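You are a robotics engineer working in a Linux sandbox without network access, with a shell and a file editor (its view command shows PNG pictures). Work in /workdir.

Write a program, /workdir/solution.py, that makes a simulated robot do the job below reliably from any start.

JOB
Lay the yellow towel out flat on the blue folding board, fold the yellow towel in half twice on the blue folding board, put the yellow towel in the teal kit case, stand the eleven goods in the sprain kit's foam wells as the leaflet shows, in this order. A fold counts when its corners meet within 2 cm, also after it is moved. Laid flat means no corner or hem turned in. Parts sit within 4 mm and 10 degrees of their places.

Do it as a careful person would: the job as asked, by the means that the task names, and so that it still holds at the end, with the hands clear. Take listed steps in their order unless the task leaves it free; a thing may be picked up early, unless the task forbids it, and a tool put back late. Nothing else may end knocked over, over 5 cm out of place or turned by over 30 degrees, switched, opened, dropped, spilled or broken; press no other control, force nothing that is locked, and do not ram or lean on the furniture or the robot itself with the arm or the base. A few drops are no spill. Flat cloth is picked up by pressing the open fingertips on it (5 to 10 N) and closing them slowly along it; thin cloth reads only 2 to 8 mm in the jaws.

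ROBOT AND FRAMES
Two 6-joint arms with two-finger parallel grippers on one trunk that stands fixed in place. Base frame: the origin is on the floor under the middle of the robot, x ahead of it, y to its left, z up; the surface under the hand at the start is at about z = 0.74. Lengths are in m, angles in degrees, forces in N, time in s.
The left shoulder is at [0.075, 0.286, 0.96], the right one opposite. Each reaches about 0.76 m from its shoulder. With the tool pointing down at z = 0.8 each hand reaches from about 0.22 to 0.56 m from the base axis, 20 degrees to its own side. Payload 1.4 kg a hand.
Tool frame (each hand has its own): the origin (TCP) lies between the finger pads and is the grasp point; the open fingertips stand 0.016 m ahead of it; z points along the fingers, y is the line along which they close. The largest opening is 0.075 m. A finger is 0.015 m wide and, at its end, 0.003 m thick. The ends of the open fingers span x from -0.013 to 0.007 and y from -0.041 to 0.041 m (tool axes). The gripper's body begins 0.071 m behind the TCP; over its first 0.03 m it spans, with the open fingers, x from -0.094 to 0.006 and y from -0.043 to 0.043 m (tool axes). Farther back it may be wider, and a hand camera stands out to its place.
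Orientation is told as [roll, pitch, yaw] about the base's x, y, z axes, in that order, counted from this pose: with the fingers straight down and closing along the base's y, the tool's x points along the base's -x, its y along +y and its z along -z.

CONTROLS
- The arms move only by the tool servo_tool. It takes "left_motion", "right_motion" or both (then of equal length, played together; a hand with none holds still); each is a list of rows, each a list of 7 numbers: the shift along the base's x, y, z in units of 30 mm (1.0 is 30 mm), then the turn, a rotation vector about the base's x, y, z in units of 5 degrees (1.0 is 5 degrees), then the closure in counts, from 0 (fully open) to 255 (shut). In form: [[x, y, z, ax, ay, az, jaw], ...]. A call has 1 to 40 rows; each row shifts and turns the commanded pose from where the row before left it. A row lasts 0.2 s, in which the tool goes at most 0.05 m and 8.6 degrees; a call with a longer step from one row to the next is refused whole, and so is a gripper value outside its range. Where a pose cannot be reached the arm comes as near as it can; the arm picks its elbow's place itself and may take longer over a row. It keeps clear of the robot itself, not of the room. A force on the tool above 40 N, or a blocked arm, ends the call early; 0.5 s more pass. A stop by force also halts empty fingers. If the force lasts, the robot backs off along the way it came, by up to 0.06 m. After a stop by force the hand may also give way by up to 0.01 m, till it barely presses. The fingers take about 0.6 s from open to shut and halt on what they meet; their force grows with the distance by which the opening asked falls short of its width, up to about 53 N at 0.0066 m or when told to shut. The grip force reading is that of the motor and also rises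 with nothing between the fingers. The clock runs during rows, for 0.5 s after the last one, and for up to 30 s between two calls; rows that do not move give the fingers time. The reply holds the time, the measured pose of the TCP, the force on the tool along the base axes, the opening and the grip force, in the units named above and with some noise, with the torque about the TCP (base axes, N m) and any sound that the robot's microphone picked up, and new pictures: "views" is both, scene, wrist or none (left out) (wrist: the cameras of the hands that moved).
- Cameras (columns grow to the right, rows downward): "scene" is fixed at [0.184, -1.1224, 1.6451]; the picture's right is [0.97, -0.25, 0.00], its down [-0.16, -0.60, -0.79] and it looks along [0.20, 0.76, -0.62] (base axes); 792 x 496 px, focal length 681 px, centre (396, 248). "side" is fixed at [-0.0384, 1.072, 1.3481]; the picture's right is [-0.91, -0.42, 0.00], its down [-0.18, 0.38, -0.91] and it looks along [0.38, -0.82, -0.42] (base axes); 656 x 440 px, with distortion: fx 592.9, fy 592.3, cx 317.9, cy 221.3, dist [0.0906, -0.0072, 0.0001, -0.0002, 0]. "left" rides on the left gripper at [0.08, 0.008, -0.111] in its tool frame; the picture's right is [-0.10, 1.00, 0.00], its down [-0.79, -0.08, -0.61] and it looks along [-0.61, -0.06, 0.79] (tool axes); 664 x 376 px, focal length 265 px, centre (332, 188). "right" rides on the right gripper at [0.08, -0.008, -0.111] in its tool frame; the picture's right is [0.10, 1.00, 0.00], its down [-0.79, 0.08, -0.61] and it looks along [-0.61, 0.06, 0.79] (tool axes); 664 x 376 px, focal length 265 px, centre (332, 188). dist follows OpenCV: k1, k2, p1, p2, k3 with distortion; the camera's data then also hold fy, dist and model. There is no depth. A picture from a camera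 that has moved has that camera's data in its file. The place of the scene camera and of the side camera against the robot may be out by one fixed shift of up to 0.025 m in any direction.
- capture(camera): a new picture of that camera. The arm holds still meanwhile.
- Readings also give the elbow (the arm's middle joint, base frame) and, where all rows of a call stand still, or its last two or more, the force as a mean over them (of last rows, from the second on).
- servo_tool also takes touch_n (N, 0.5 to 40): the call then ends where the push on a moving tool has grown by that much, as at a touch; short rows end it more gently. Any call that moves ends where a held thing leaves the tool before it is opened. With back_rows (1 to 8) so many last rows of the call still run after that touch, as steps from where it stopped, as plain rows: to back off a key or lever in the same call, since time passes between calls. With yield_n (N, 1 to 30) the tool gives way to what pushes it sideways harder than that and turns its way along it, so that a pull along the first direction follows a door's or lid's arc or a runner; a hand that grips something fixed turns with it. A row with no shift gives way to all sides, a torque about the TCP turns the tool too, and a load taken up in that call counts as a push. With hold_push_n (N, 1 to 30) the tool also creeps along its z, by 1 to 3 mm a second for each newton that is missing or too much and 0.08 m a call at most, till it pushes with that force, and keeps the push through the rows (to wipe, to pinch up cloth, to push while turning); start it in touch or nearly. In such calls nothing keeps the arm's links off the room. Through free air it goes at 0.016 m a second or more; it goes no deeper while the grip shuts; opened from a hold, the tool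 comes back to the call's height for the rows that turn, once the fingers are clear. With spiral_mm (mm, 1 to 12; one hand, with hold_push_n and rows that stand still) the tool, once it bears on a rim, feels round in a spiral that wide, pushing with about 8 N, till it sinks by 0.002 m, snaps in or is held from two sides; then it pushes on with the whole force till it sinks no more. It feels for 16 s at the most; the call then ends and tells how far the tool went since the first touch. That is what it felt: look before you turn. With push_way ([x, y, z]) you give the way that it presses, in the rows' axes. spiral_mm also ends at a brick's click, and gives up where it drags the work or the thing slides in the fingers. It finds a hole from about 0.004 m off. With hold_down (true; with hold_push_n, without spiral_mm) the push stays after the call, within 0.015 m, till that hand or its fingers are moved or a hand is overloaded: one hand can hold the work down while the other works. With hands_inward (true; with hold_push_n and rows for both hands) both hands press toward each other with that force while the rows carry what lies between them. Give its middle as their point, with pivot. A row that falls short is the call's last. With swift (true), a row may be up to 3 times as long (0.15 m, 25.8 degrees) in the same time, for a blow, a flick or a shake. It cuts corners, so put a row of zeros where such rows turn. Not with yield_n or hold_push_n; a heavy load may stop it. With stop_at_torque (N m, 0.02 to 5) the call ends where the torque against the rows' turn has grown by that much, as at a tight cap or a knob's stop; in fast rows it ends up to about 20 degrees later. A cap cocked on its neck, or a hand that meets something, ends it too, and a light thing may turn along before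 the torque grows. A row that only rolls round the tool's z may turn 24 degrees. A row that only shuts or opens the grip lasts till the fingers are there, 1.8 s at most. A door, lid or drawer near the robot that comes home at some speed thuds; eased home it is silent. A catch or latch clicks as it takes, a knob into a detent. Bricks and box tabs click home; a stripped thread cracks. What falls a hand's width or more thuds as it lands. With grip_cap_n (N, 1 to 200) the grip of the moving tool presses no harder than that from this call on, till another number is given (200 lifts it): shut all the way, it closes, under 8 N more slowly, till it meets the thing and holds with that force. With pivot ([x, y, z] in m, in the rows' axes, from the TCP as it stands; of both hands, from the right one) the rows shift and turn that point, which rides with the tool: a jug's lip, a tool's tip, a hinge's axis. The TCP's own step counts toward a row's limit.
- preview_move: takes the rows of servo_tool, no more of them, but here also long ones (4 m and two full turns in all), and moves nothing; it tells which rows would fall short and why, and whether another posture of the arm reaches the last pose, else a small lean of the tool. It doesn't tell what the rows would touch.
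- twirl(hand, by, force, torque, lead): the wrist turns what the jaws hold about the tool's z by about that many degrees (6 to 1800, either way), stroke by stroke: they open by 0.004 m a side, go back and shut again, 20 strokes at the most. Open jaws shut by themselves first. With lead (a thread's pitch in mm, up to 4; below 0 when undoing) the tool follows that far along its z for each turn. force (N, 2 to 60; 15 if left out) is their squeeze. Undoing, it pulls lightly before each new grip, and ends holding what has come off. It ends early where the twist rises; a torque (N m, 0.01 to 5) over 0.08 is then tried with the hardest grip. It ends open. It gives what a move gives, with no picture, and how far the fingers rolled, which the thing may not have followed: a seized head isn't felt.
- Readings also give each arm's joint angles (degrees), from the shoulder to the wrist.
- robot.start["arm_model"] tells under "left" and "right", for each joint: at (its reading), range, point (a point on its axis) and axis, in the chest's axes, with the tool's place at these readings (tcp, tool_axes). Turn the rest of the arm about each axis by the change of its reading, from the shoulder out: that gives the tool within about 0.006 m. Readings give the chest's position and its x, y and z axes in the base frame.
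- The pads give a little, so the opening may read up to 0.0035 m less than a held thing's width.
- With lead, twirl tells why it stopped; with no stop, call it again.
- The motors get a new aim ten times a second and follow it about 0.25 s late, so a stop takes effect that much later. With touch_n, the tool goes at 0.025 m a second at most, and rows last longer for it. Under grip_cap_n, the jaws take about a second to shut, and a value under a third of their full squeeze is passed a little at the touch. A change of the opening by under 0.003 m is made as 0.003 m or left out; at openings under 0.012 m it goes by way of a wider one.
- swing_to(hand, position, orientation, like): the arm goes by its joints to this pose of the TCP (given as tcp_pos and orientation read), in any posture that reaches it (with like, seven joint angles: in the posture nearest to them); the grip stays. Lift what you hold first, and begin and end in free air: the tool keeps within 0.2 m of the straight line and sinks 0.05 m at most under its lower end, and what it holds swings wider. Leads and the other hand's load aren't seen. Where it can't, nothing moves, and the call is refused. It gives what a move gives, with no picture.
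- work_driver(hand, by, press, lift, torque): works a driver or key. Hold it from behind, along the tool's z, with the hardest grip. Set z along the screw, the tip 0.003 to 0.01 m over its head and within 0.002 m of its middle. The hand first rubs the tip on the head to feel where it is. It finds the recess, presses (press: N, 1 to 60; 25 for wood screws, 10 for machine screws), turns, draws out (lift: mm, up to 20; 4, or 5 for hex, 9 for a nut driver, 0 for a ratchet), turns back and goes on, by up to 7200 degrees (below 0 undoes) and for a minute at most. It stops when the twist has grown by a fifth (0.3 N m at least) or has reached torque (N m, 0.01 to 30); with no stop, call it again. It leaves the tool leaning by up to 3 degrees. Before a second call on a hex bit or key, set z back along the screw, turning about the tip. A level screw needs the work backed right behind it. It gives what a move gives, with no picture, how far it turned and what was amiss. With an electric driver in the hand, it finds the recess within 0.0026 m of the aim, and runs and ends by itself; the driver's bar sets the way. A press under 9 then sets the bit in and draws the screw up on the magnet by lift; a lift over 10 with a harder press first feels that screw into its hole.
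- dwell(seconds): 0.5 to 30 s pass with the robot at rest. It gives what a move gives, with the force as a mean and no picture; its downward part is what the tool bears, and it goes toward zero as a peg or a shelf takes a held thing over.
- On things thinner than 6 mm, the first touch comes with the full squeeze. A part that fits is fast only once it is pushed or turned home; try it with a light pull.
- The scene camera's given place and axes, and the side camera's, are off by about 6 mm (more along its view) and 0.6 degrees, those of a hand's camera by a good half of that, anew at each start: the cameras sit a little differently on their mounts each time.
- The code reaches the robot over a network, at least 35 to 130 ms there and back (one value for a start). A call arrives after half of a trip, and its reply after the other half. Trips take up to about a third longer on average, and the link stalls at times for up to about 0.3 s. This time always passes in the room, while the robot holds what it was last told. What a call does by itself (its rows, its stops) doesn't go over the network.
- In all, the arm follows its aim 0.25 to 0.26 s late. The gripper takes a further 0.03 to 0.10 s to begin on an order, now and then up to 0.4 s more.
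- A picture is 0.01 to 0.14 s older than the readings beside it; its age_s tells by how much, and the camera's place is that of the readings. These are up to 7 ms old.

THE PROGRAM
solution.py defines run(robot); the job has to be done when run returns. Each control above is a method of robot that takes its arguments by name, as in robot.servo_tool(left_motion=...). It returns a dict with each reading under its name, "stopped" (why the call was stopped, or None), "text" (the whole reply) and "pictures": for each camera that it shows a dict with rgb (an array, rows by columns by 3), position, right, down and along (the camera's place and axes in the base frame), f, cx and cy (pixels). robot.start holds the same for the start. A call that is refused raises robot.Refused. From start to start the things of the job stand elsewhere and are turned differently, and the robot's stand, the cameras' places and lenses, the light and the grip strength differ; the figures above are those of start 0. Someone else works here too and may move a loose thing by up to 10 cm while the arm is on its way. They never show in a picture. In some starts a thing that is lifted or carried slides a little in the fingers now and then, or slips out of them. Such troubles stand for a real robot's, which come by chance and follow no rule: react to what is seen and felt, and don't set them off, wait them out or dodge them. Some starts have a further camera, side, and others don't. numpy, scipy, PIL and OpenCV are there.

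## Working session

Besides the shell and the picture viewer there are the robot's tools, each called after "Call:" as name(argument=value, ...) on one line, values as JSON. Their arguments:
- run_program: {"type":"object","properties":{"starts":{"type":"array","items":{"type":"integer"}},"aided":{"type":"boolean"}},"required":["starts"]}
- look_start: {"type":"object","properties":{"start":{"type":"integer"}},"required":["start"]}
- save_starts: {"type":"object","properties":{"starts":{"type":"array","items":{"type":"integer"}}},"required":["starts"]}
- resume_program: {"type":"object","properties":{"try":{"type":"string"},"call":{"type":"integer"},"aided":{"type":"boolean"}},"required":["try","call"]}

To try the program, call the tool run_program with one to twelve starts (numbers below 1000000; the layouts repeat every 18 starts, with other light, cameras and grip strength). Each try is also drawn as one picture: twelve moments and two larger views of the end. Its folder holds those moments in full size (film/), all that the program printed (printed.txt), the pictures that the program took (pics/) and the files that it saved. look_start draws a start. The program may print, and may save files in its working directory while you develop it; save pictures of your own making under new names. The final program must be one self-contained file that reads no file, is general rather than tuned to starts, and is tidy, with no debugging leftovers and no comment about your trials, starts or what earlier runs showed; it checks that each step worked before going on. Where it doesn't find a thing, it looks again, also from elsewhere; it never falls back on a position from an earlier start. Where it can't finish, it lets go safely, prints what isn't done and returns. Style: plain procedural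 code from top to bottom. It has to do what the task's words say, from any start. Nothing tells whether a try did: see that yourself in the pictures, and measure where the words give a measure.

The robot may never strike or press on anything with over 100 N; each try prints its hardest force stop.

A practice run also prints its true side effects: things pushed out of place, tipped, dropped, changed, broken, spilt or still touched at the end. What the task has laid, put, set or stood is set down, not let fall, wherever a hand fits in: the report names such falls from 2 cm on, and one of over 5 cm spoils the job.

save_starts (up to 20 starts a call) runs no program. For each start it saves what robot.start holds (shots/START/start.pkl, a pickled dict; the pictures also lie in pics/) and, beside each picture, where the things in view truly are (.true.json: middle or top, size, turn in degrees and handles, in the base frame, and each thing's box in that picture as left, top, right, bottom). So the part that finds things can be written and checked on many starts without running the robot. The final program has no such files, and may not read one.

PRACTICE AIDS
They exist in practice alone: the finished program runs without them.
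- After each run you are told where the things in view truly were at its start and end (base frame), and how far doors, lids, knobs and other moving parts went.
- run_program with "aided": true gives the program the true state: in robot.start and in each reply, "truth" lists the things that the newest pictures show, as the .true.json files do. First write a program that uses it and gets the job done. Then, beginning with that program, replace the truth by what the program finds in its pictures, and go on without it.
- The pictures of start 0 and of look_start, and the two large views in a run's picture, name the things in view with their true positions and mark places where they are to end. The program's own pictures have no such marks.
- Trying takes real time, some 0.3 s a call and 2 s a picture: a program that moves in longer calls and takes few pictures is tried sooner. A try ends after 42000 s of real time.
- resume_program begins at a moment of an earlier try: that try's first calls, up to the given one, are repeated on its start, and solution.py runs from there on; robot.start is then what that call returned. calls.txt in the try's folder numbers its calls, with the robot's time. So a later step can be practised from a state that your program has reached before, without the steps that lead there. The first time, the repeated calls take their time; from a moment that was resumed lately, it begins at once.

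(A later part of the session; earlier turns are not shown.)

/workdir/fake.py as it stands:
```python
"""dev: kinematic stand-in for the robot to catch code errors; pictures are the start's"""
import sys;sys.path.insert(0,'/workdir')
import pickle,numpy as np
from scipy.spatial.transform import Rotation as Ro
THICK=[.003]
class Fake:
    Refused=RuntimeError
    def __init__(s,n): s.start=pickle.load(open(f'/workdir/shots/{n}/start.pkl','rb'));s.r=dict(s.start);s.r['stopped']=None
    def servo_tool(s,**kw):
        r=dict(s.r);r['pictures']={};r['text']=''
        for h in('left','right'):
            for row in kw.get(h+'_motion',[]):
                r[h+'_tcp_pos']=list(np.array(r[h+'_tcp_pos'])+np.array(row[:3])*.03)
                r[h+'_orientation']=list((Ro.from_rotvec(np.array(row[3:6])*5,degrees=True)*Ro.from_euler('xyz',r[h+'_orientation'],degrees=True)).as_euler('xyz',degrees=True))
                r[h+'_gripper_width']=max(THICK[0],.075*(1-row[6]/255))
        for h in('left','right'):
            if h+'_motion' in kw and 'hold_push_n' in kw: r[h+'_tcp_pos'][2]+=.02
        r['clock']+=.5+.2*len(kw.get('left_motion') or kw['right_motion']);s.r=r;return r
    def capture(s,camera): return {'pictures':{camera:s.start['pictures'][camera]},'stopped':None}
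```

```bash
cd /workdir && cat src/d_cloth_sight.py && cat src/e_towel.py
```

```text
# -------------------------------------------------------------------------------------- seeing the towel

TOWEL_SIDES, MAP_STEP = np.array([0.27, 0.30]), 0.0015


def towel_shape(views, layers=1):
    """The towel's outline as points 2 mm apart, anticlockwise, and which of them were clearly seen."""
    grid = level_grid(S.x[BOARD] - [0, 0.1, 0], BOARD_HALF + [0.1, 0.2], MAP_STEP)
    towel, ground, sure = np.zeros((3,) + grid.shape[:2], bool)
    for view in views:
        free = np.zeros(grid.shape[:2], bool)
        for z in (BOARD_Z, BOARD_Z + min(0.007 * layers - 0.0035, 0.02)):
            uv = project(view, at_height(grid, z))
            seen, yellow = in_sight(view, uv), sample(view.yellow, uv) > 0.45
            towel |= seen & yellow
            free |= seen & ~yellow & (sample(grow(view.blue | view.teal | view.pale, 2), uv) > 0.5)
        ground |= free
        sure |= free & (sight_error(view.pose[0], at_height(grid, BOARD_Z)) < 0.007)
    patches = ndimage.label(grow(grow(towel & ~ground, -2), 2))[0]
    sizes = np.bincount(patches.ravel(), minlength=2)[1:]
    if sizes.max() * MAP_STEP ** 2 < 0.02 * TOWEL_SIDES.prod():
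        return None
    mask = ndimage.binary_fill_holes(towel & ~ground & grow(patches == sizes.argmax() + 1, 4))
    cells = max(cv2.findContours(mask.astype(np.uint8), cv2.RETR_EXTERNAL, cv2.CHAIN_APPROX_NONE)[0], key=len)[:, 0]
    line = ndimage.gaussian_filter1d(grid[cells[:, 1], cells[:, 0]], 1, axis=0, mode="wrap")
    run = np.r_[0, np.cumsum(norm(np.diff(line, axis=0)))]
    even = np.arange(0, run[-1], 0.002)
    clear = grow(sure, 3)[cells[:, 1], cells[:, 0]]
    return SimpleNamespace(outline=np.c_[np.interp(even, run, line[:, 0]), np.interp(even, run, line[:, 1])],
                           clear=np.interp(even, run, clear) > 0.5,
                           spread=mask.sum() * MAP_STEP ** 2 / TOWEL_SIDES.prod(), views=views)


def cross(a, b):
    return a[..., 0] * b[..., 1] - a[..., 1] * b[..., 0]


def corner_at(shape, index):
    """The outline at an index as a corner: its point, its two hems, and whether it is a clean right angle."""
    tip, middles, hems, waves = shape.outline[index], [], [], []
    for side in (1, -1):
        points = np.take(shape.outline, index + side * np.arange(4, 21), 0, mode="wrap")
        middles.append(points.mean(0))
        hems.append(unit(points[9:].mean(0) - points[:8].mean(0)))
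        waves.append(np.abs(cross(points - middles[-1], hems[-1])).max())
    meeting = middles[0] + hems[0] * cross(middles[1] - middles[0], hems[1]) / max(cross(*hems), 1e-3)
    sharp = norm(meeting - tip) < 0.008 and cross(*hems) > np.cos(20 * DEG)
    clean = sharp and max(waves) < 0.003 and np.take(shape.clear, index + np.arange(-12, 13), mode="wrap").all()
    return SimpleNamespace(point=meeting if sharp else tip, hems=hems, index=index, clean=clean)


def corners_of(shape):
    """Every clearly seen place where the outline bends sharply outward."""
    ahead, behind = (np.roll(shape.outline, count, 0) - shape.outline for count in (-10, 10))
    bend = np.pi - (heading_of(behind) - heading_of(ahead)) % (2 * np.pi)
    peaks = (bend == ndimage.maximum_filter1d(bend, 21, mode="wrap")) & (bend > 35 * DEG) & shape.clear
    return [corner_at(shape, index) for index in np.flatnonzero(peaks)]


def outermost(shape, scores):
    """The corner of the outline that scores highest, clean ones being preferred."""
    best = np.where(shape.clear, scores, scores - 1).argmax()
    rivals = [c for c in corners_of(shape) if scores[c.index] > scores[best] - (0.025 if c.clean else 0.008)]
    return max(rivals, key=lambda c: scores[c.index] + 0.02 * c.clean, default=corner_at(shape, best))


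def bulge(shape, a, b):
    """How far the outline strays from the straight line on its way from one corner to the next."""
    points = np.roll(shape.outline, -a.index, 0)[:(b.index - a.index) % len(shape.outline) + 1]
    return np.abs(cross(points - a.point, unit(b.point - a.point))).max()


def four_corners(shape):
    """The outline's near right, far right, far left and near left corners."""
    yaw = wrap(cv2.minAreaRect(shape.outline.astype(np.float32))[2] * DEG, np.pi / 2)
    return [outermost(shape, shape.outline @ direction(yaw + turn * DEG)) for turn in (-135, -45, 45, 135)]


def sides_of(corners):
    points = np.array([corner.point for corner in corners])
    return norm(np.roll(points, -1, 0) - points)


def lies_flat(shape):
    corners = four_corners(shape)
    missing = min((np.tile(order, 2) - sides_of(corners) for order in (TOWEL_SIDES, TOWEL_SIDES[::-1])), key=norm)
    return (all(corner.clean for corner in corners) and missing.max() < 0.016 and shape.spread > 0.94
            and max(bulge(shape, corners[i - 1], corners[i]) for i in range(4)) < 0.012)


def folded_as(shape, size, slack):
    """Whether the outline is a full rectangle that is about this deep and this long."""
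    corners = four_corners(shape)
    way = heading_of(corners[2].point + corners[3].point - corners[0].point - corners[1].point)
    extent = np.ptp(to_frame(np.array([0, 0, way - np.pi / 2]), shape.outline), axis=0)
    return ((extent - size < slack).all() and (extent - size > -0.02).all()
            and shape.spread * TOWEL_SIDES.prod() > 0.8 * extent.prod())


def survey_towel(hand, points, layers=1, wanted=None):
    """Look at some points, then from elsewhere until the wanted part of the towel's outline is clear."""
    views, tried = [], []
    for _ in range(6):
        views.append(look_at(hand, at_height(points, BOARD_Z), BOARD_Z + 0.13, tried))
        shape = towel_shape(views, layers)
        if shape is None:
            points = patch(S.x[BOARD][:2] + [0, (0, -0.3, 0.15)[len(views) % 3]], 0.18)
            continue
        unclear = ~shape.clear & (wanted(shape.outline) if wanted else True)
        if unclear.sum() < 5:
            break
        points = np.vstack([shape.outline[unclear][::4] + 0.015 * direction(a * np.pi / 2) for a in range(4)])
    if shape is None:
        raise Stuck("the towel is not to be seen")
    return shape


def look_again(hand, corner, layers=1, within=0.03):
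    """A corner as a hand's camera sees it from where it is now, or None where it shows none."""
    shape = towel_shape([look(hand)], layers)
    found = [c for c in corners_of(shape) if norm(c.point - corner.point) < within] if shape else []
    return min(found, key=lambda c: norm(c.point - corner.point), default=None)


# ------------------------------------------------------------------------------------ handling the towel

BESIDE, PINCHED, TOWEL_TIME = 0.017, 0.031, 1800


class Missed(Exception):
    """A grip did not take, or did not hold."""


def cloth_grip(hand, point, inward, width, depth, layers, turns=(-10, 10), heading=None, other=None):
    """How to pinch the cloth at some depth within a point; the outer finger dips beside an edge of so many layers."""
    dip = np.arcsin(0.0022 * (layers + 1) / width) if layers else 0.0
    turns, sides, tilts = combinations(np.linspace(*turns, 9) * DEG, [1, -1], np.arange(-40, 60, 2.5) * DEG)
    headings = inward + turns + sides * np.pi / 2
    axes = rot_z(headings) @ rot_x(-sides * dip) @ attitude(0, tilts)
    middles = at_height(point + depth * direction(inward + turns), BOARD_Z + 0.003 * max(layers, 1))
    cost = 2 * turns ** 2 + (tilts - 8 * DEG) ** 2 + (0 if heading is None else 0.2 * wrap(headings - heading) ** 2)
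    pose, cost = easiest(hand, middles, axes, cost, width, S.q[OTHER[hand]] if other is None else other)
    inner = np.sign(pose[1][:2, 1] @ direction(inward))
    return SimpleNamespace(pose=pose, cost=cost, width=width, pin=FINGERTIPS + [0, inner * width / 2, 0],
                           inward=at_height(inner * pose[1][:2, 1], 0.0))


def corner_grips(choices):
    """How to pinch corners, each chosen with one of its two hems and a heading for the hand."""
    grips = {}
    for hand in sorted(choices, reverse=True):
        corner, hem, heading = choices[hand]
        other = OTHER[hand]
        if other in choices:
            posture = joints_for(other, grips[other].pose if grips else rest_pose(other))
        else:
            posture = S.q[other]
        inward = heading_of(corner.hems[hem]) + (np.pi / 2, -np.pi / 2)[hem]
        grips[hand] = cloth_grip(hand, corner.point + BESIDE * corner.hems[hem], inward, 0.039, 0.0125, 1,
                                 ((-45, 10), (-10, 45))[hem], heading, posture)
        grips[hand].corner = corner.point
    return grips


def cost_of(grips):
    return sum(grip.cost for grip in grips.values())


def holds_cloth(hand):
    return 0.001 < opening(hand) < 0.04


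def hover(grips):
    for hand in sorted(grips):
        if not np.isfinite(cost_of(grips)) or not travel(hand, shifted(grips[hand].pose, 0.075 * UP), grips[hand].width):
            raise Missed("the cloth is out of reach")


def press_and_close(grips):
    """Press the open fingertips on the cloth and close them slowly; notes in each grip where it took hold."""
    glide({hand: [shifted(grip.pose, 0.035 * UP), shifted(grip.pose, 0.001 * UP)] for hand, grip in grips.items()},
          [0.025, 0.015], {hand: grip.width for hand, grip in grips.items()}, free=False)
    if "out of reach" in S.reply["text"]:
        raise Missed("the cloth is out of reach")
    bear_down(grips, 6)
    for hand, grip in grips.items():
        grip.spot = (tool_pose(hand)[0] + tool_pose(hand)[1] @ grip.pin)[:2]
    rows = int(max(grip.width for grip in grips.values()) / 0.0048)
    if not work_jaws({hand: np.linspace(opening(hand), 0, rows) for hand in grips}, hold_push_n=7, push_way=[0, 0, -1]):
        work_jaws({hand: np.zeros(2) for hand in grips}, free=False)
    for hand, grip in grips.items():
        grip.shut, grip.tip, grip.heading, grip.roll = tool_pose(hand), tip_of(hand), heading_now(hand), roll_now(hand)


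def pinch(grips):
    """Take hold of the cloth and lift it a little; a hand that closes on nothing tries again farther in."""
    if not np.isfinite(cost_of(grips)):
        raise Missed("the cloth is out of reach")
    empty = grips
    for _ in range(3):
        press_and_close(empty)
        empty = {hand: grip for hand, grip in empty.items() if not holds_cloth(hand)}
        for grip in empty.values():
            grip.pose = shifted(grip.pose, 0.007 * grip.inward)
        if not empty:
            break
    else:
        raise Missed("the fingers closed on nothing")
    lifts = {}
    for hand, grip in grips.items():
        slack = 0.004 * unit(tip_of(OTHER[hand]) - tip_of(hand)) * (S.jaw[OTHER[hand]] == 0)
        lifts[hand] = [shifted(grip.shut, slack + at_height(0.6 * (grip.spot - grip.tip[:2]), 0.035))]
    carry_cloth(lifts, 0.015)


def carry_cloth(plans, stride):
    """Move the hands through their poses, making sure that they keep hold of the cloth."""
    paths = paths_through(plans, stride)
    for _ in range(4):
        done = follow(paths)
        if not all(holds_cloth(hand) for hand in plans):
            raise Missed("the towel slipped")
        if done:
            return
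        if "left the tool" not in (S.reply["stopped"] or ""):
            break
        reached = sum(norm(np.array(path) - S.q[hand]) for hand, path in paths.items()).argmin()
        paths = {hand: path[reached:] for hand, path in paths.items()}
    raise Missed("the arm was stopped")


def pinch_corners(choices):
    """Pinch corners after a close look at them; gives the grips."""
    hover(corner_grips(choices))
    seen = {hand: look_again(hand, choice[0]) for hand, choice in choices.items()}
    if any(seen[hand] is None and choices[hand][0].clean for hand in choices):
        raise Missed("the corner is not where it was")
    grips = corner_grips({hand: (seen[hand] or corner, *rest) for hand, (corner, *rest) in choices.items()})
    pinch(grips)
    return grips


def lead(ways, stride=0.03):
    """Lead the fingertips of one hand or both, with the cloth, through stops; gives their last poses."""
    plans = {}
    for hand, stops in ways.items():
        plans[hand], costs = zip(*[pose_for_tip(hand, *stop) for stop in stops])
        if not np.isfinite(costs).all():
            raise Missed("the towel's way is out of reach")
    carry_cloth(plans, stride)
    return {hand: poses[-1] for hand, poses in plans.items()}


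def let_go(hands, sweep=(0, 0)):
    """Open the fingers and draw them off the cloth, sweeping its hem outward."""
    away = at_height(sweep, 0.0)
    start = {hand: (tool_pose(hand), min(max(opening(hand), 0.004), 0.03)) for hand in hands}
    steps = np.array([(0, 0, 0.008), (0.05, 0.001, 0.016), (0.12, 0.002, 0.024), (0.2, 0.004, 0.032),
                      (0.3, 0.006, 0.04), (0.5, 0.006, 0.04), (0.75, 0.007, 0.04), (0.95, 0.012, 0.04),
                      (1, 0.028, 0.04), (0.9, 0.05, 0.04), (0.7, 0.075, 0.04), (0.6, 0.09, 0.04)])
    follow({hand: [joints_for(hand, shifted(pose, share * away + z * UP)) for share, z, _ in steps]
            for hand, (pose, _) in start.items()}, {hand: width + steps[:, 2] for hand, (_, width) in start.items()})


def give_up_grips():
    """Set down on the board whatever the hands still hold of the towel."""
    tips = {hand: tip_of(hand) for hand in HANDS if S.jaw[hand] == 0 and holds_cloth(hand)}
    if not tips:
        return
    middle, plans = np.mean(list(tips.values()), 0), {}
    room = BOARD_HALF - (0.1 if middle[2] > BOARD_Z + 0.06 else 0.02)
    shift = np.clip(middle[:2], S.x[BOARD][:2] - room, S.x[BOARD][:2] + room) - middle[:2]
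    for hand, tip in tips.items():
        stops = [pose_for_tip(hand, at_height(tip[:2] + shift, z), heading_now(hand)) for z in (tip[2], BOARD_Z + 0.025)]
        plans[hand] = [pose if np.isfinite(cost) else tool_pose(hand) for pose, cost in stops]
    glide(plans, 0.025)
    let_go(tips)


def lay_out(ends, headings, way, length, drag, low=0.014, tilt=10 * DEG):
    """Let the cloth hang from the hands, then draw it along `way` over the board till they are at their ends."""
    ways = {}
    for hand, end in ends.items():
        stops = [(length + drag - 0.04, length + 0.03), (length + drag, length + 0.03),
                 (length + drag - 0.025, length), (0.045, low + 0.03), (0, low)]
        ways[hand] = [(at_height(end - back * direction(way), BOARD_Z + z), headings[hand], 0,
                       tilt if hand == "right" else 10 * DEG) for back, z in stops]
        first = 0.75 * tip_of(hand) + 0.25 * ways[hand][0][0]
        ways[hand].insert(0, (at_height(first, BOARD_Z + 0.55 * length), heading_now(hand)))
    return lead(ways, [0.03, 0.035, 0.015, 0.015, 0.025, 0.02])


# --------------------------------------------------------------------------------- laying the towel flat

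def on_board(points, margin):
    return outside_box(to_frame(S.x[BOARD], points), BOARD_HALF).max() < margin


def near_right(depth):
    """Where the near right corner of a towel of this depth lies best for both arms."""
    near, right = S.x[BOARD][:2] - BOARD_HALF
    return np.array([np.clip(0.266, near + 0.018, near + 2 * BOARD_HALF[0] - depth - 0.006), right + 0.02])


def lay_sheet(span, hem, headings):
    """Lay the towel, held beside the ends of a hem this long, from the near side of the board to the far side."""
    depth = TOWEL_SIDES[int(hem < TOWEL_SIDES.mean() - 0.004)]
    end = near_right(depth) + [depth - PINCHED, (TOWEL_SIDES.sum() - depth - span) / 2 + 0.003]
    settle(lay_out({"right": end, "left": end + [0, span - 0.006]}, headings, 0, depth - PINCHED, 0.04), 0.004)
    let_go(HANDS, (0.03, 0))


def pick_up(shape):
    """Pinch the towel with the left hand near its outline: if a corner shows, a little way along a hem from that."""
    middle, S.picks = shape.outline.mean(0), S.picks + 1
    scores = norm(shape.outline - middle) + 0.02 * unit(shape.outline - middle) @ direction(2.4 * S.picks)
    start = outermost(shape, scores)
    spots = [start.point + 0.07 * start.hems[i] + 0.024 * start.hems[1 - i] for i in (S.picks % 2, 1 - S.picks % 2)]
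    spots = spots * int(start.clean) + [point + 0.028 * unit(middle - point)
                                        for point in [start.point, *shape.outline[np.argsort(-scores)[::10]]]]
    for spot in spots + [middle]:
        local = to_frame(S.x[CASE], spot)
        if outside_box(local, CASE_HALF) > 0.035 or outside_box(local - BAY_MIDDLE, BAY_HALF) < -0.035:
            grips = {"left": cloth_grip("left", spot, heading_of(middle - spot), 0.036, 0, 0, (-80, 80), 0)}
            if np.isfinite(cost_of(grips)):
                hover(grips)
                seen = towel_shape(shape.views + [look("left")])
                if seen is None or seen.spread < 0.75 * shape.spread:
                    raise Missed("the towel has been moved")
                return pinch(grips)
    raise Missed("the towel is out of reach")


def draw_tail():
    """Draw the towel out over the board with the left hand, so that a corner trails; gives that corner."""
    line = near_right(0.2) + [0.085, 0.035]
    lay_out({"left": line + [0, 0.36]}, {"left": 0}, np.pi / 2, 0.385, 0.08, 0.02)
    held = tip_of("left")[:2]
    shape = survey_towel("right", patch(line + [0, 0.05], 0.1), wanted=lambda points: points[:, 1] < line[1] + 0.17)
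    tail = outermost(shape, norm(shape.outline - held))
    if norm(tail.point - held) < 0.25:
        raise Missed("the towel hangs too short")
    return tail


def unfurl(shape):
    """Get from a heap to two neighbouring corners: the one that trails, and the one that hangs lowest beside it."""
    pick_up(shape)
    tail = draw_tail()
    choice = min(({"right": (tail, hem, None)} for hem in (0, 1)), key=lambda choice: cost_of(corner_grips(choice)))
    span = norm(pinch_corners(choice)["right"].spot - tip_of("left")[:2])
    end = near_right(0.2) + [0.02, 0.025]
    lay_out({"right": end, "left": end + [0, span - 0.004]}, {"right": 30 * DEG, "left": 0}, np.pi, 0.22, 0.05,
            tilt=35 * DEG)
    let_go(["left"])
    shape = survey_towel("left", patch(end + [0.17, span / 2], 0.12), wanted=lambda points: points[:, 0] > end[0] + 0.1)
    apex = outermost(shape, shape.outline[:, 0])
    grip = pinch_corners({"left": (apex, 1, heading_of(apex.hems[1]) + np.pi)})["left"]
    span = np.clip(norm(grip.spot - tip_of("right")[:2]), *TOWEL_SIDES - 0.05)
    lay_sheet(span, span + 0.035, {"right": 10 * DEG, "left": 90 * DEG})


def best_hem(shape):
    """The whole straight hem with two clean corners that the hands can best take, as a choice for each hand."""
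    corners, best, choice = [corner for corner in corners_of(shape) if corner.clean], np.inf, None
    for left, right in zip(corners, corners[1:] + corners[:1]):
        length = norm(left.point - right.point)
        if TOWEL_SIDES[0] - 0.035 < length < TOWEL_SIDES[1] + 0.012 and bulge(shape, left, right) < 0.025:
            for pair in ({"left": (left, 0), "right": (right, 1)}, {"left": (right, 1), "right": (left, 0)}):
                way = heading_of(pair["left"][0].point - pair["right"][0].point)
                pair = {hand: (*pair[hand], way) for hand in HANDS}
                cost = cost_of(corner_grips(pair)) + wrap(way - np.pi / 2) ** 2
                if cost < best and abs(wrap(way - np.pi / 2)) < 105 * DEG:
                    best, choice = cost, pair
    return choice


def spread_out(shape):
    """Bring the towel nearer to lying flat: lay it anew by one of its hems if one shows, else unfurl it."""
    choice = best_hem(shape) if shape.spread > 0.6 and S.relaid < 3 else None
    S.relaid = S.relaid + 1 if choice else 0
    if choice:
        left, right = map(pinch_corners(choice).get, HANDS)
        lay_sheet(norm(left.spot - right.spot), norm(left.corner - right.corner), dict.fromkeys(HANDS, np.pi / 2))
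    else:
        unfurl(shape)
    return patch(near_right(0.285) + 0.14, 0.15)


def near_corners(corners):
    way = heading_of(corners[3].point - corners[0].point)
    return {"right": (corners[0], 1, way), "left": (corners[3], 0, way)}


def ready_to_fold(shape):
    """Whether the towel lies flat, on the board, and where the hands can fold it."""
    corners = four_corners(shape)
    points = np.array([corner.point for corner in corners])
    far_end = at_height(points[1] + [-PINCHED, BESIDE], BOARD_Z + 0.014)
    return (lies_flat(shape) and on_board(points, 0.005) and abs(heading_of(points[1] - points[0])) < 20 * DEG
            and cost_of(corner_grips(near_corners(corners))) < 3 and pose_for_tip("right", far_end, np.pi / 2)[1] < 2)


# ------------------------------------------------------------------------------------- folding the towel

def flip(grips, goals, layers, stagger):
    """Carry the pinched corners over in a bow and lay them on their goals, `stagger` to the left of them."""
    way = heading_of(sum(goals[hand].point - grip.corner for hand, grip in grips.items()))
    low = 0.004 + 0.009 * layers
    for shares, heights in (((0.15, 0.32, 0.52), (0.7, 0.93, 1)), ((0.7, 0.87, 0.97), (0.88, 0.58, 0.3))):
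        starts = {hand: grip.spot for hand, grip in grips.items()}
        ends = {hand: from_frame(np.r_[goals[hand].point, way],
                                 to_frame(np.r_[grip.corner, way], grip.spot) * [-1, 1] + [0, stagger])
                for hand, grip in grips.items()}
        if len(grips) == 2:
            excess = max(norm(ends["left"] - ends["right"]) - norm(starts["left"] - starts["right"]), -0.003) + 0.003
            for hand in HANDS:
                starts[hand] = starts[hand] - SIDE[hand] * 0.004 * direction(way + np.pi / 2)
                ends[hand] = ends[hand] - SIDE[hand] * excess / 2 * direction(way + np.pi / 2)
        high = np.mean([norm(ends[hand] - starts[hand]) for hand in grips]) / 2 + 0.007 * layers - 0.009
        turns = {hand: 2 * wrap(way - np.pi / 2 - grip.heading, np.pi) for hand, grip in grips.items()}
        poses = lead({hand: [(at_height(starts[hand] + share * (ends[hand] - starts[hand]), BOARD_Z + height * high),
                              grip.heading + share * np.clip(turns[hand], -0.4, 0.4))
                             for share, height in zip(shares, heights)] for hand, grip in grips.items()}, 0.02)
        if shares[-1] < 0.9:
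            for hand in grips:
                seen = look_again(hand, goals[hand], layers, 0.045) or goals[hand]
                if norm(seen.point - goals[hand].point) < 0.007:
                    seen.point = (seen.point + goals[hand].point) / 2
                goals[hand] = seen
    poses = {hand: (at_height(ends[hand], BOARD_Z + low) - axes @ FINGERTIPS, axes) for hand, (_, axes) in poses.items()}
    carry_cloth({hand: [pose] for hand, pose in poses.items()}, 0.01)
    settle(poses, 0.0025)
    let_go(grips, (0.035 * layers - 0.005) * direction(way))


def first_fold(shape):
    """Fold the near hem onto the far one, with a hand beside each corner."""
    corners = four_corners(shape)
    sides = sides_of(corners)
    S.size = TOWEL_SIDES if sides[0] + sides[2] < sides[1] + sides[3] else TOWEL_SIDES[::-1]
    flip(pinch_corners(near_corners(corners)), {"right": corners[1], "left": corners[2]}, 1, 0.005)
    return patch(shape.outline.mean(0) + [0.07, 0], (0.08, 0.16))


def pinch_side(shape, side, beside, layers, width):
    """Pinch all layers on the left or the right side, some way from the far corner; gives the corners and the grip."""
    for close_look in (True, False):
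        corners = four_corners(shape)
        far, near = (corners[i].point for i in ((2, 3) if side > 0 else (1, 0)))
        grip = cloth_grip("left", far + beside * unit(near - far), heading_of(near - far) + side * np.pi / 2,
                          width, width / 2 - 0.003, layers)
        if close_look:
            hover({"left": grip})
            before, shape = shape, towel_shape(shape.views + [look("left")], layers)
            if shape is None or shape.spread < 0.8 * before.spread:
                raise Missed("the towel has been moved")
    grip.corner = far
    pinch({"left": grip})
    if opening("left") < 0.0029 * layers:
        carry_cloth({"left": [shifted(grip.shut, at_height(grip.spot - grip.tip[:2], 0.008))]}, 0.015)
        let_go(["left"], -0.06 * grip.inward)
        raise Missed("the fingers did not take all layers")
    return corners, grip


def second_fold(shape):
    """Fold the strip's right end onto its left end."""
    corners, grip = pinch_side(shape, -1, 0.055, 2, 0.055)
    flip({"left": grip}, {"left": corners[2]}, 2, 0)
    return patch(shape.outline.mean(0) + [0, 0.07], 0.085)


def put_in_case(shape):
    """Carry the folded towel by its hems, near its four corners, and lay it in the case's bay."""
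    find_case("right")
    park("right")
    corners, grip = pinch_side(shape, 1, 0.035, 4, 0.058)
    depth, length = sides_of(corners).reshape(2, 2).mean(0)
    hang = length - 0.02
    first = np.r_[corners[2].point, heading_of(corners[2].point - corners[3].point)]

    def lead_in(frame, stops, stride):
        lead({"left": [(at_height(from_frame(frame, to_frame(first, grip.tip) - [0, right]), BOARD_Z + z),
                        grip.heading + frame[2] - first[2], share * grip.roll) for right, z, share in stops]}, stride)

    def bay():
        return np.r_[from_frame(S.x[CASE], BAY_MIDDLE + [depth / 2, length / 2 + 0.005]), S.x[CASE][2]]

    lead_in(first, [(0.3 * hang, 0.7 * hang, 0.5), (0.7 * hang, hang + 0.01, 0), (0.8 * hang, hang + 0.05, 0)], 0.02)
    lead_in(bay(), [(hang + 0.015, hang + 0.05, 0)], 0.025)
    look("scene")
    lead_in(bay(), [(hang + 0.015, hang + 0.015, 0), (hang - 0.025, hang - 0.02, 0), (0.3 * hang, 0.5 * hang, 0.5),
                    (0.01, 0.04, 1), (0, 0.016, 1)], 0.015)
    let_go(["left"], 0.025 * direction(S.x[CASE][2] + np.pi / 2))
    return patch(from_frame(S.x[CASE], BAY_MIDDLE), 0.1)


def has_reached(stage, shape):
    """Whether the towel lies flat (0), folded once (1), folded twice (2), or so folded in the case (3)."""
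    if stage < 1:
        return stage < 0 or ready_to_fold(shape)
    if stage < 3:
        return folded_as(shape, S.size / [2, stage], 0.022) and on_board(shape.outline, 0.015)
    in_bay = outside_box(to_frame(S.x[CASE], shape.outline) - BAY_MIDDLE, BAY_HALF).max() < 0.003
    return folded_as(shape, S.size / 2, 0.022) and in_bay


def pack_towel():
    """Look at the towel and take the next step with it, starting over where a step has gone wrong."""
    S.picks = S.relaid = 0
    stages, layers, points, begun = [-1], 1, patch(near_right(0.285) + 0.14, 0.15), S.reply["clock"]
    while S.reply["clock"] - begun < TOWEL_TIME:
        park("right")
        shape = survey_towel("left", points, layers)
        hoped = [stages[-1] + 1] + [stages[-1]] * (len(set(stages[-3:])) > 1) + [-1]
        stage = next(each for each in hoped if has_reached(each, shape))
        if stage == 3:
            return
        stages.append(stage)
        try:
            points = (spread_out, first_fold, second_fold, put_in_case)[stage + 1](shape)
            layers = (1, 2, 4, 4)[stage + 1]
        except Missed:
            give_up_grips()
            points, layers = patch(shape.outline.mean(0), 0.14), (1, 1, 2, 4)[stage + 1]
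    raise Stuck("the towel does not come to lie neatly")
```

```bash
cd /workdir && cat gl.py offline.py lib.py devlib.py solution.py dev.py && cat towdev.py
```

```text
# offline access to the goods pictures of a run
exec(open('/workdir/offline.py').read())
def recs(run,s,tag=None):
    for f in sorted(glob.glob(f'/workdir/runs/{run}_start{s}/g*.pkl')):
        d=SimpleNamespace(**pickle.load(open(f,'rb')));d.n=int(f[-7:-4])
        if tag is None or d.tag in tag.split(): yield d
def crop(d,point,half,size=200,img=None):
    v=SimpleNamespace(**d.view) if isinstance(d.view,dict) else d.view;uv=project(v,point);r=max(half*v.f/norm(point-v.pose[0]),12)
    return cv2.resize(cv2.getRectSubPix((v.rgb if img is None else img).astype(np.float32),(int(2*r),int(2*r)),tuple((uv-.5).tolist())),(size,size),interpolation=cv2.INTER_CUBIC).clip(0,255).astype(np.uint8)
def sheet(ims,cols):
    ims=ims+[ims[0]*0]*(-len(ims)%cols);cv2.imwrite('/workdir/tmp/a.png',np.vstack([np.hstack(ims[i:i+cols]) for i in range(0,len(ims),cols)])[...,::-1])
import sys;sys.path.insert(0,'/workdir')
exec(open('/workdir/lib.py').read())
from harness import *
import fake,glob
np.set_printoptions(precision=3,suppress=True,linewidth=220)
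def first(run,s):
    with open(f'/workdir/runs/{run}_start{s}/log.pkl','rb') as f: return pickle.load(f)[2]
def boot(run,s):
    rb=SimpleNamespace(start=first(run,s));set_up(rb);begin_calibration(rb.start['pictures'])
def revive(d):
    v=SimpleNamespace(**d);v.rgb=v.rgb.astype(np.float32);v.hidden=v.hidden.astype(np.float32);v.shade=(cv2.GaussianBlur(v.rgb,(0,0),.7)+2)/v.gain.astype(np.float32);paint(v);return v
def load(run,s,m):
    d=pickle.load(open(f'/workdir/runs/{run}_start{s}/s%02d.pkl'%m,'rb'));S.x=d['x'];S.size=d['size']
    for h in HANDS: S.q[h]=joints_for(h,rest_pose(h))
    d['views']=[revive(v) for v in d['views']];d['extra']=[revive(v) for v in d['extra']];d['shape']=towel_shape(d['views'],d['layers']);return SimpleNamespace(**d)
import glob
SRC=''.join(open(f).read() for f in sorted(glob.glob('/workdir/src/[a-y]_*.py')))
open('/workdir/tmp/all.py','w').write(SRC)
exec(compile(SRC,'/workdir/tmp/all.py','exec'))
import os,sys
if '/runs/' not in os.getcwd() and os.path.exists('/workdir/tmp/a.png'): os.remove('/workdir/tmp/a.png')
import sys,os,pickle,traceback
from harness import *
np.set_printoptions(precision=3,suppress=True,linewidth=220)
F=open('dev.txt','w') if '/runs/' in os.getcwd() else sys.stdout
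def P(*a): print(*a,file=F,flush=True)
def start_no(): return int(os.getcwd().split('start')[-1].split('_')[0])
def true_towel():
    T=[t for t in (S.robot.truth or []) if 'towel' in t['name']]
    return T[0] if T else None
def map_image(shape,marks=(),T=None,title=''):
    g=level_grid(from_frame(S.x[CASE],BAY_MIDDLE) if 'bay' in title else S.x[BOARD],.23,.0015)[::-1,::-1];im=np.zeros(g.shape[:2]+(3,),np.float32)
    for v in shape.views[::-1]:
        uv=project(v,at_height(g,BOARD_Z+.002));m=in_sight(v,uv);im[m]=sample(v.rgb,uv)[m]
    im=np.ascontiguousarray(im.astype(np.uint8));px=lambda p:tuple(np.round((g[0,0]-np.asarray(p)[:2])[::-1]/.0015).astype(int).tolist())
    for p,c in zip(shape.outline[::2],shape.clear[::2]): cv2.circle(im,px(p),0,(0,255,0) if c else (255,0,255))
    for p in marks: cv2.drawMarker(im,px(p),(255,255,255),0,9)
    if T:
        for k,p in enumerate(T['own_corners']): cv2.circle(im,px(p),4,(255,0,0));cv2.putText(im,'%d:%d'%(k,p[2]*1000-746),tuple(np.array(px(p))+5),0,.35,(255,255,255))
    cv2.putText(im,title,(3,12),0,.42,(255,80,80));return im
NOTE=[0]
def note(tag,shape=None,marks=()):
    T=true_towel();NOTE[0]+=1
    P(tag,'call',S.robot.n,'t',S.reply['clock'],'real %d'%(time.time()-S.robot.t0),'open',[opening(h) for h in HANDS],'spread %.2f views %s clear %.2f'%(shape.spread,[int(v.located) for v in shape.views],shape.clear.mean()) if shape else '',T and (T['lies_open'],T['own_corners']))
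    if shape is not None: cv2.imwrite('m%02d.png'%NOTE[0],map_image(shape,marks,T,'%d %s %s'%(start_no(),tag,T and T['lies_open']))[...,::-1])
def snapshot(path=None):
    d={k:v for k,v in S.__dict__.items() if k!='robot'};d['_truth']=S.robot.truth;d['_n']=S.robot.n
    d['reply']={k:v for k,v in d['reply'].items() if k not in('pictures','arm_model')}
    pickle.dump(d,open(path or 'snap%03d.pkl'%S.robot.n,'wb'));P('snapshot',S.robot.n)
def restore(robot,path):
    S.__dict__.clear();d=pickle.load(open('/workdir/runs/'+path,'rb'));S.robot=robot;robot.truth=d.pop('_truth');robot.n=d.pop('_n');S.__dict__.update(d)
def run_no(): return int(os.path.basename(os.getcwd()).split('_')[0])
def shot(cam,tag):
    p=S.robot.capture(camera=cam)['pictures'][cam];NOTE[0]+=1;im=np.ascontiguousarray(p['rgb'][...,::-1])
    if cam in HANDS: im=im[68:,178:486]
    cv2.putText(im,'%d %s %s'%(run_no(),cam,tag),(3,12),0,.42,(80,80,255));cv2.imwrite('m%02d.png'%NOTE[0],im)
def corners_true(): return np.array(true_towel()['own_corners'])
def report(tag,hands):
    S.robot.capture(camera='scene')
    P('  ',tag,[(h,np.sort((norm(corners_true()-tip_of(h))*1000).round())[:2],opening(h)) for h in hands])
def gaps(tag,shape):
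    C=corners_true();D=norm(C[:,None]-C)*1000
    r=cv2.minAreaRect(shape.outline.astype(np.float32))
    P('GAPS',tag,np.sort(D[np.triu_indices(4,1)]).round(),'xy',np.sort(norm((C[:,None]-C)[...,:2])[np.triu_indices(4,1)]*1000).round()[[1,5]],((C-[0,0,.746])*1000).round().astype(int).tolist(),'rect',np.round(r[1],4),'sides',sides_of(four_corners(shape)))
def resume(robot,snap,n=None):
    restore(robot,snap);take_readings(robot.start)
    if n: robot.n=n
    for h in HANDS:
        S.aim[h]=forward(h,S.q[h]);S.doubt[h][:,0,0]+=(2*DEG)**2;S.jaw[h]=OPEN if opening(h)>.07 else opening(h) if opening(h)>.012 else 0
def wide(cam,tag):
    p=S.robot.capture(camera=cam)['pictures'][cam];NOTE[0]+=1;im=np.ascontiguousarray(p['rgb'][...,::-1])
    im=im[100:300,232:432] if cam in HANDS else im
    im=cv2.resize(im,(308,308),interpolation=cv2.INTER_CUBIC)
    cv2.putText(im,'%d %s %s'%(run_no(),cam,tag),(3,12),0,.42,(80,80,255));cv2.imwrite('m%02d.png'%NOTE[0],im)
def watch(cam,point,half,tag):
    v=make_view(cam,S.robot.capture(camera=cam)['pictures'][cam]);NOTE[0]+=1
    uv=project(v,np.asarray(point,float));r=max(half*v.f/norm(point-v.pose[0]),12)
    im=cv2.resize(cv2.getRectSubPix(v.rgb,(int(2*r),int(2*r)),tuple(uv.tolist())),(308,308),interpolation=cv2.INTER_CUBIC).clip(0,255).astype(np.uint8)[...,::-1].copy()
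    cv2.putText(im,'%d %s %s'%(run_no(),cam,tag),(3,12),0,.42,(80,80,255));cv2.imwrite('m%02d.png'%NOTE[0],im)
def full(cam,tag):
    p=S.robot.capture(camera=cam)['pictures'][cam];NOTE[0]+=1;im=cv2.resize(np.ascontiguousarray(p['rgb'][:300,150:514,::-1]),(308,308),interpolation=cv2.INTER_AREA)
    cv2.putText(im,'%d %s %s'%(run_no(),cam,tag),(3,12),0,.42,(80,80,255));cv2.imwrite('m%02d.png'%NOTE[0],im)
import sys,os;sys.path.insert(0,'/workdir')
for f in ('lib','devlib','towdev','gooddev'): exec(open('/workdir/%s.py'%f).read())
def run(robot):
    robot=Rec(robot);set_up(robot);begin_calibration(robot.start['pictures'])
    try: experiment(start_no())
    except Exception: P(traceback.format_exc()[-700:])
import pickle,json,glob,numpy as np,cv2
from PIL import Image
from tile import tile
np.set_printoptions(precision=4,suppress=True,linewidth=170)
def start(s): return pickle.load(open(f'/workdir/shots/{s}/start.pkl','rb'))
def truth(s):
    T={}
    for f in glob.glob(f'/workdir/shots/{s}/pics/*.true.json'):
        for t in json.load(open(f))['things']:
            T[(t['name'],tuple(t.get('centre',t.get('top'))))]=t
    return list(T.values())
def show(a,out='/workdir/tmp/a.png'): Image.fromarray(np.clip(a,0,255).astype(np.uint8)).save(out)
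COL=[(220,0,0),(0,150,0),(0,0,230),(200,130,0),(160,0,160),(0,160,160),(0,0,0),(120,120,120)]*3
def plot(series,w=380,h=260,title='',line=False,equal=False):
    P=np.vstack([np.c_[x,y] for x,y in series]);lo,hi=P.min(0),P.max(0);m=(hi-lo)*.06+1e-9;lo=lo-m;hi=hi+m
    if equal:
        sc=max((hi-lo)/[w,h]);c=(hi+lo)/2;lo=c-sc*np.array([w,h])/2;hi=c+sc*np.array([w,h])/2
    im=np.full((h,w,3),255,np.uint8);f=lambda x,y:(int((x-lo[0])/(hi[0]-lo[0])*w),int(h-(y-lo[1])/(hi[1]-lo[1])*h))
    for a in(0,1):
        st=10**np.floor(np.log10((hi[a]-lo[a])/2.5));st*=1 if (hi[a]-lo[a])/st<7 else 2 if (hi[a]-lo[a])/st<14 else 5
        for t in np.arange(np.ceil(lo[a]/st)*st,hi[a],st):
            p,q=(f(t,lo[1]),f(t,hi[1])) if a==0 else (f(lo[0],t),f(hi[0],t))
            cv2.line(im,p,q,(225,225,225) if abs(t)>1e-9 else (170,170,170),1);cv2.putText(im,'%.4g'%round(t,8),(p[0]+1,p[1]-2),0,.33,(0,0,0))
    for k,(x,y) in enumerate(series):
        pts=[f(a,b) for a,b in zip(x,y)]
        for p in pts: cv2.circle(im,p,2,COL[k],-1)
        if line: cv2.polylines(im,[np.array(pts)],False,COL[k])
    cv2.putText(im,title,(40,12),0,.45,(0,0,0));cv2.rectangle(im,(0,0),(w-1,h-1),(0,0,0));return im
# dev wrappers for the towel: log every survey / pinch / miss with the truth
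LIMIT=[70*60]
def slim(v): return dict(camera=v.camera,rgb=v.rgb.astype(np.uint8),pose=v.pose,f=v.f,centre=v.centre,hidden=v.hidden>0,located=v.located,gain=(cv2.GaussianBlur(v.rgb,(0,0),.7)[100,300]+2)/v.shade[100,300])
def xygap():
    C=corners_true();D=norm((C[:,None]-C)[...,:2])*1000;return np.sort(D[np.triu_indices(4,1)]).round().astype(int)
def CT(): return ((corners_true()-[0,0,.746])*1000).round().astype(int).tolist()
def wrapper(name):
    def deco(f):
        old=globals()[name];globals()[name]=lambda *a,**k:f(old,*a,**k)
    return deco
DEV=SimpleNamespace(stage=-1,n=0)
@wrapper('survey_towel')
def _(old,hand,points,layers=1,wanted=None):
    if wanted is None and time.time()-S.robot.t0>LIMIT[0]: raise Stuck('dev time')
    shape=old(hand,points,layers,wanted);T=true_towel();NOTE[0]+=1;tag=('tail' if hand=='right' else 'apex') if wanted else 'bay' if layers==4 and shape.outline[:,1].mean()<S.x[BOARD][1]-.2 else 'L%d'%layers
    r=cv2.minAreaRect(shape.outline.astype(np.float32))
    P('\n[%s m%d c%d t%d r%d sp%.2f/%s v%s]'%(tag,NOTE[0],S.robot.n,S.reply['clock'],(time.time()-S.robot.t0)/60,shape.spread,T['lies_open'],''.join(str(int(v.located)) for v in shape.views)),*((xygap()[[1,5]],CT(),np.round(r[1],3)) if layers>1 else ()))
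    cv2.imwrite('m%02d.png'%NOTE[0],map_image(shape,[c.point for c in corners_of(shape) if c.clean],T,'%d.%d %s %s'%(start_no(),NOTE[0],tag,T['lies_open']))[...,::-1])
    if wanted is None:
        extra=[]
        if layers>1 and shape.spread<.6:
            c=four_corners(shape)[2].point
            try: extra=[slim(look_at('left',at_height(patch(c-.025,.045),BOARD_Z+.015),BOARD_Z+.075,[]))]
            except Stuck: pass
        pickle.dump(dict(views=[slim(v) for v in shape.views],extra=extra,T=T,x=S.x,layers=layers,size=getattr(S,'size',None)),open('s%02d.pkl'%NOTE[0],'wb'));snapshot('snap%03d.pkl'%S.robot.n) if layers>1 or shape.spread>.94 else 0
    return shape
@wrapper('press_and_close')
def _(old,grips):
    old(grips);P('close',*['%s %.1f t%d'%(h[0],opening(h)*1000,np.arccos(-g.pose[1][2,2])/DEG) for h,g in grips.items()])
@wrapper('pinch')
def _(old,grips):
    old(grips);S.robot.capture(camera='scene');P('held',*['%s %.1f d%s'%(h[0],opening(h)*1000,np.sort((norm(corners_true()-tip_of(h))*1000).round().astype(int))[:2]) for h in grips])
@wrapper('give_up_grips')
def _(old):
    P('MISSED',sys.exc_info()[1],(S.reply['stopped'] or '')[:70],re.findall(r'out of reach[^\n]*',S.reply['text'])[:1],[opening(h) for h in HANDS]);old()
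@wrapper('flip')
def _(old,grips,goals,layers,stagger):
    P('flip',layers,[(h[0],(g.corner*1000).round(),((g.spot-g.corner)*1000).round(),(goals[h].point*1000).round()) for h,g in grips.items()]);DEV.flip=goals;old(grips,goals,layers,stagger)
@wrapper('let_go')
def _(old,hands,sweep=(0,0)):
    if DEV.__dict__.get('flip'):
        S.robot.capture(camera='scene');P('end',[(h[0],(tip_of(h)*1000).round(),(DEV.flip[h].point*1000).round()) for h in hands if h in DEV.flip],CT());DEV.flip=None
    old(hands,sweep)
import re
```

```bash
cd /workdir && cat tmp/dryg.py && ls runs && ls tmp | head -100
```

```text
import sys,os,numpy as np,cv2,time;sys.path.insert(0,'/workdir')
import fake,dev
for s in map(int,sys.argv[1:]):
    os.makedirs(f'/workdir/tmp/runs/000_start{s}',exist_ok=True);os.chdir(f'/workdir/tmp/runs/000_start{s}')
    M={'__name__':'m'};exec(compile(open('/workdir/solution.py').read(),'solution.py','exec'),M);S=M['S']
    M['locate']=lambda v:setattr(v,'located',1) or setattr(v,'case_seen',1);fake.THICK[0]=.02
    f=fake.Fake(s);f.start['truth']=dev.truth(s);f.preview_move=lambda **k:{'text':''}
    M['true_of']=lambda g:dict(tilt=0,centre=M['at_height'](M['to_frame'](np.r_[S.x[3:5],S.x[2]],g.foot)+M['DEVG'].case,g.foot[2]+M['GOODS'][g.kind][1]/2))
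    t0=time.time();M['run'](f);print(open('dev.txt').read(),time.time()-t0)
002_start0
003_start0
003_start10
003_start3
003_start8
004_start0
004_start10
004_start3
004_start8
005_start0
005_start1
005_start10
005_start11
005_start2
005_start3
005_start4
005_start5
005_start6
005_start7
005_start8
005_start9
006_start4
007_start4
008_start4
009_start4
010_start0
010_start1
010_start10
010_start11
010_start2
010_start3
010_start4
010_start5
010_start6
010_start7
010_start8
010_start9
011_start10
012_start10
013_start10
014_start10
015_start10
016_start10
017_start10
018_start10
019_start10
020_start10
021_start10
021_start11
021_start12
021_start13
021_start14
021_start15
021_start16
021_start17
021_start2
021_start3
021_start6
021_start7
022_start0
022_start1
022_start10
022_start14
022_start16
022_start17
022_start2
022_start3
022_start4
022_start6
022_start7
022_start9
B.pkl
all.py
avoid.pkl
avoid.py
b.png
b1.py
b2.py
cal1.pkl
cal1.py
cal2.py
cal3.pkl
cal3.py
cal4.pkl
cal4.py
cal5.py
cal6.py
cal7.py
col.py
dry.py
dry2.py
dryg.py
dryr.py
exp1.py
exp2.py
exp3.py
feas.py
fg.py
fr1.py
fr2.py
fr3.py
fr4.py
g1.py
hm.py
k1.py
kin0.py
lay.py
mt1.py
mt2.py
q.py
r2.py
r3.py
reach1.py
rect.py
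replay.py
runs
sc0.png
sc1.png
sc2.png
src_ctx5
stats.py
t1.py
t2.py
t3.py
t4.py
t5.py
tips.py
```

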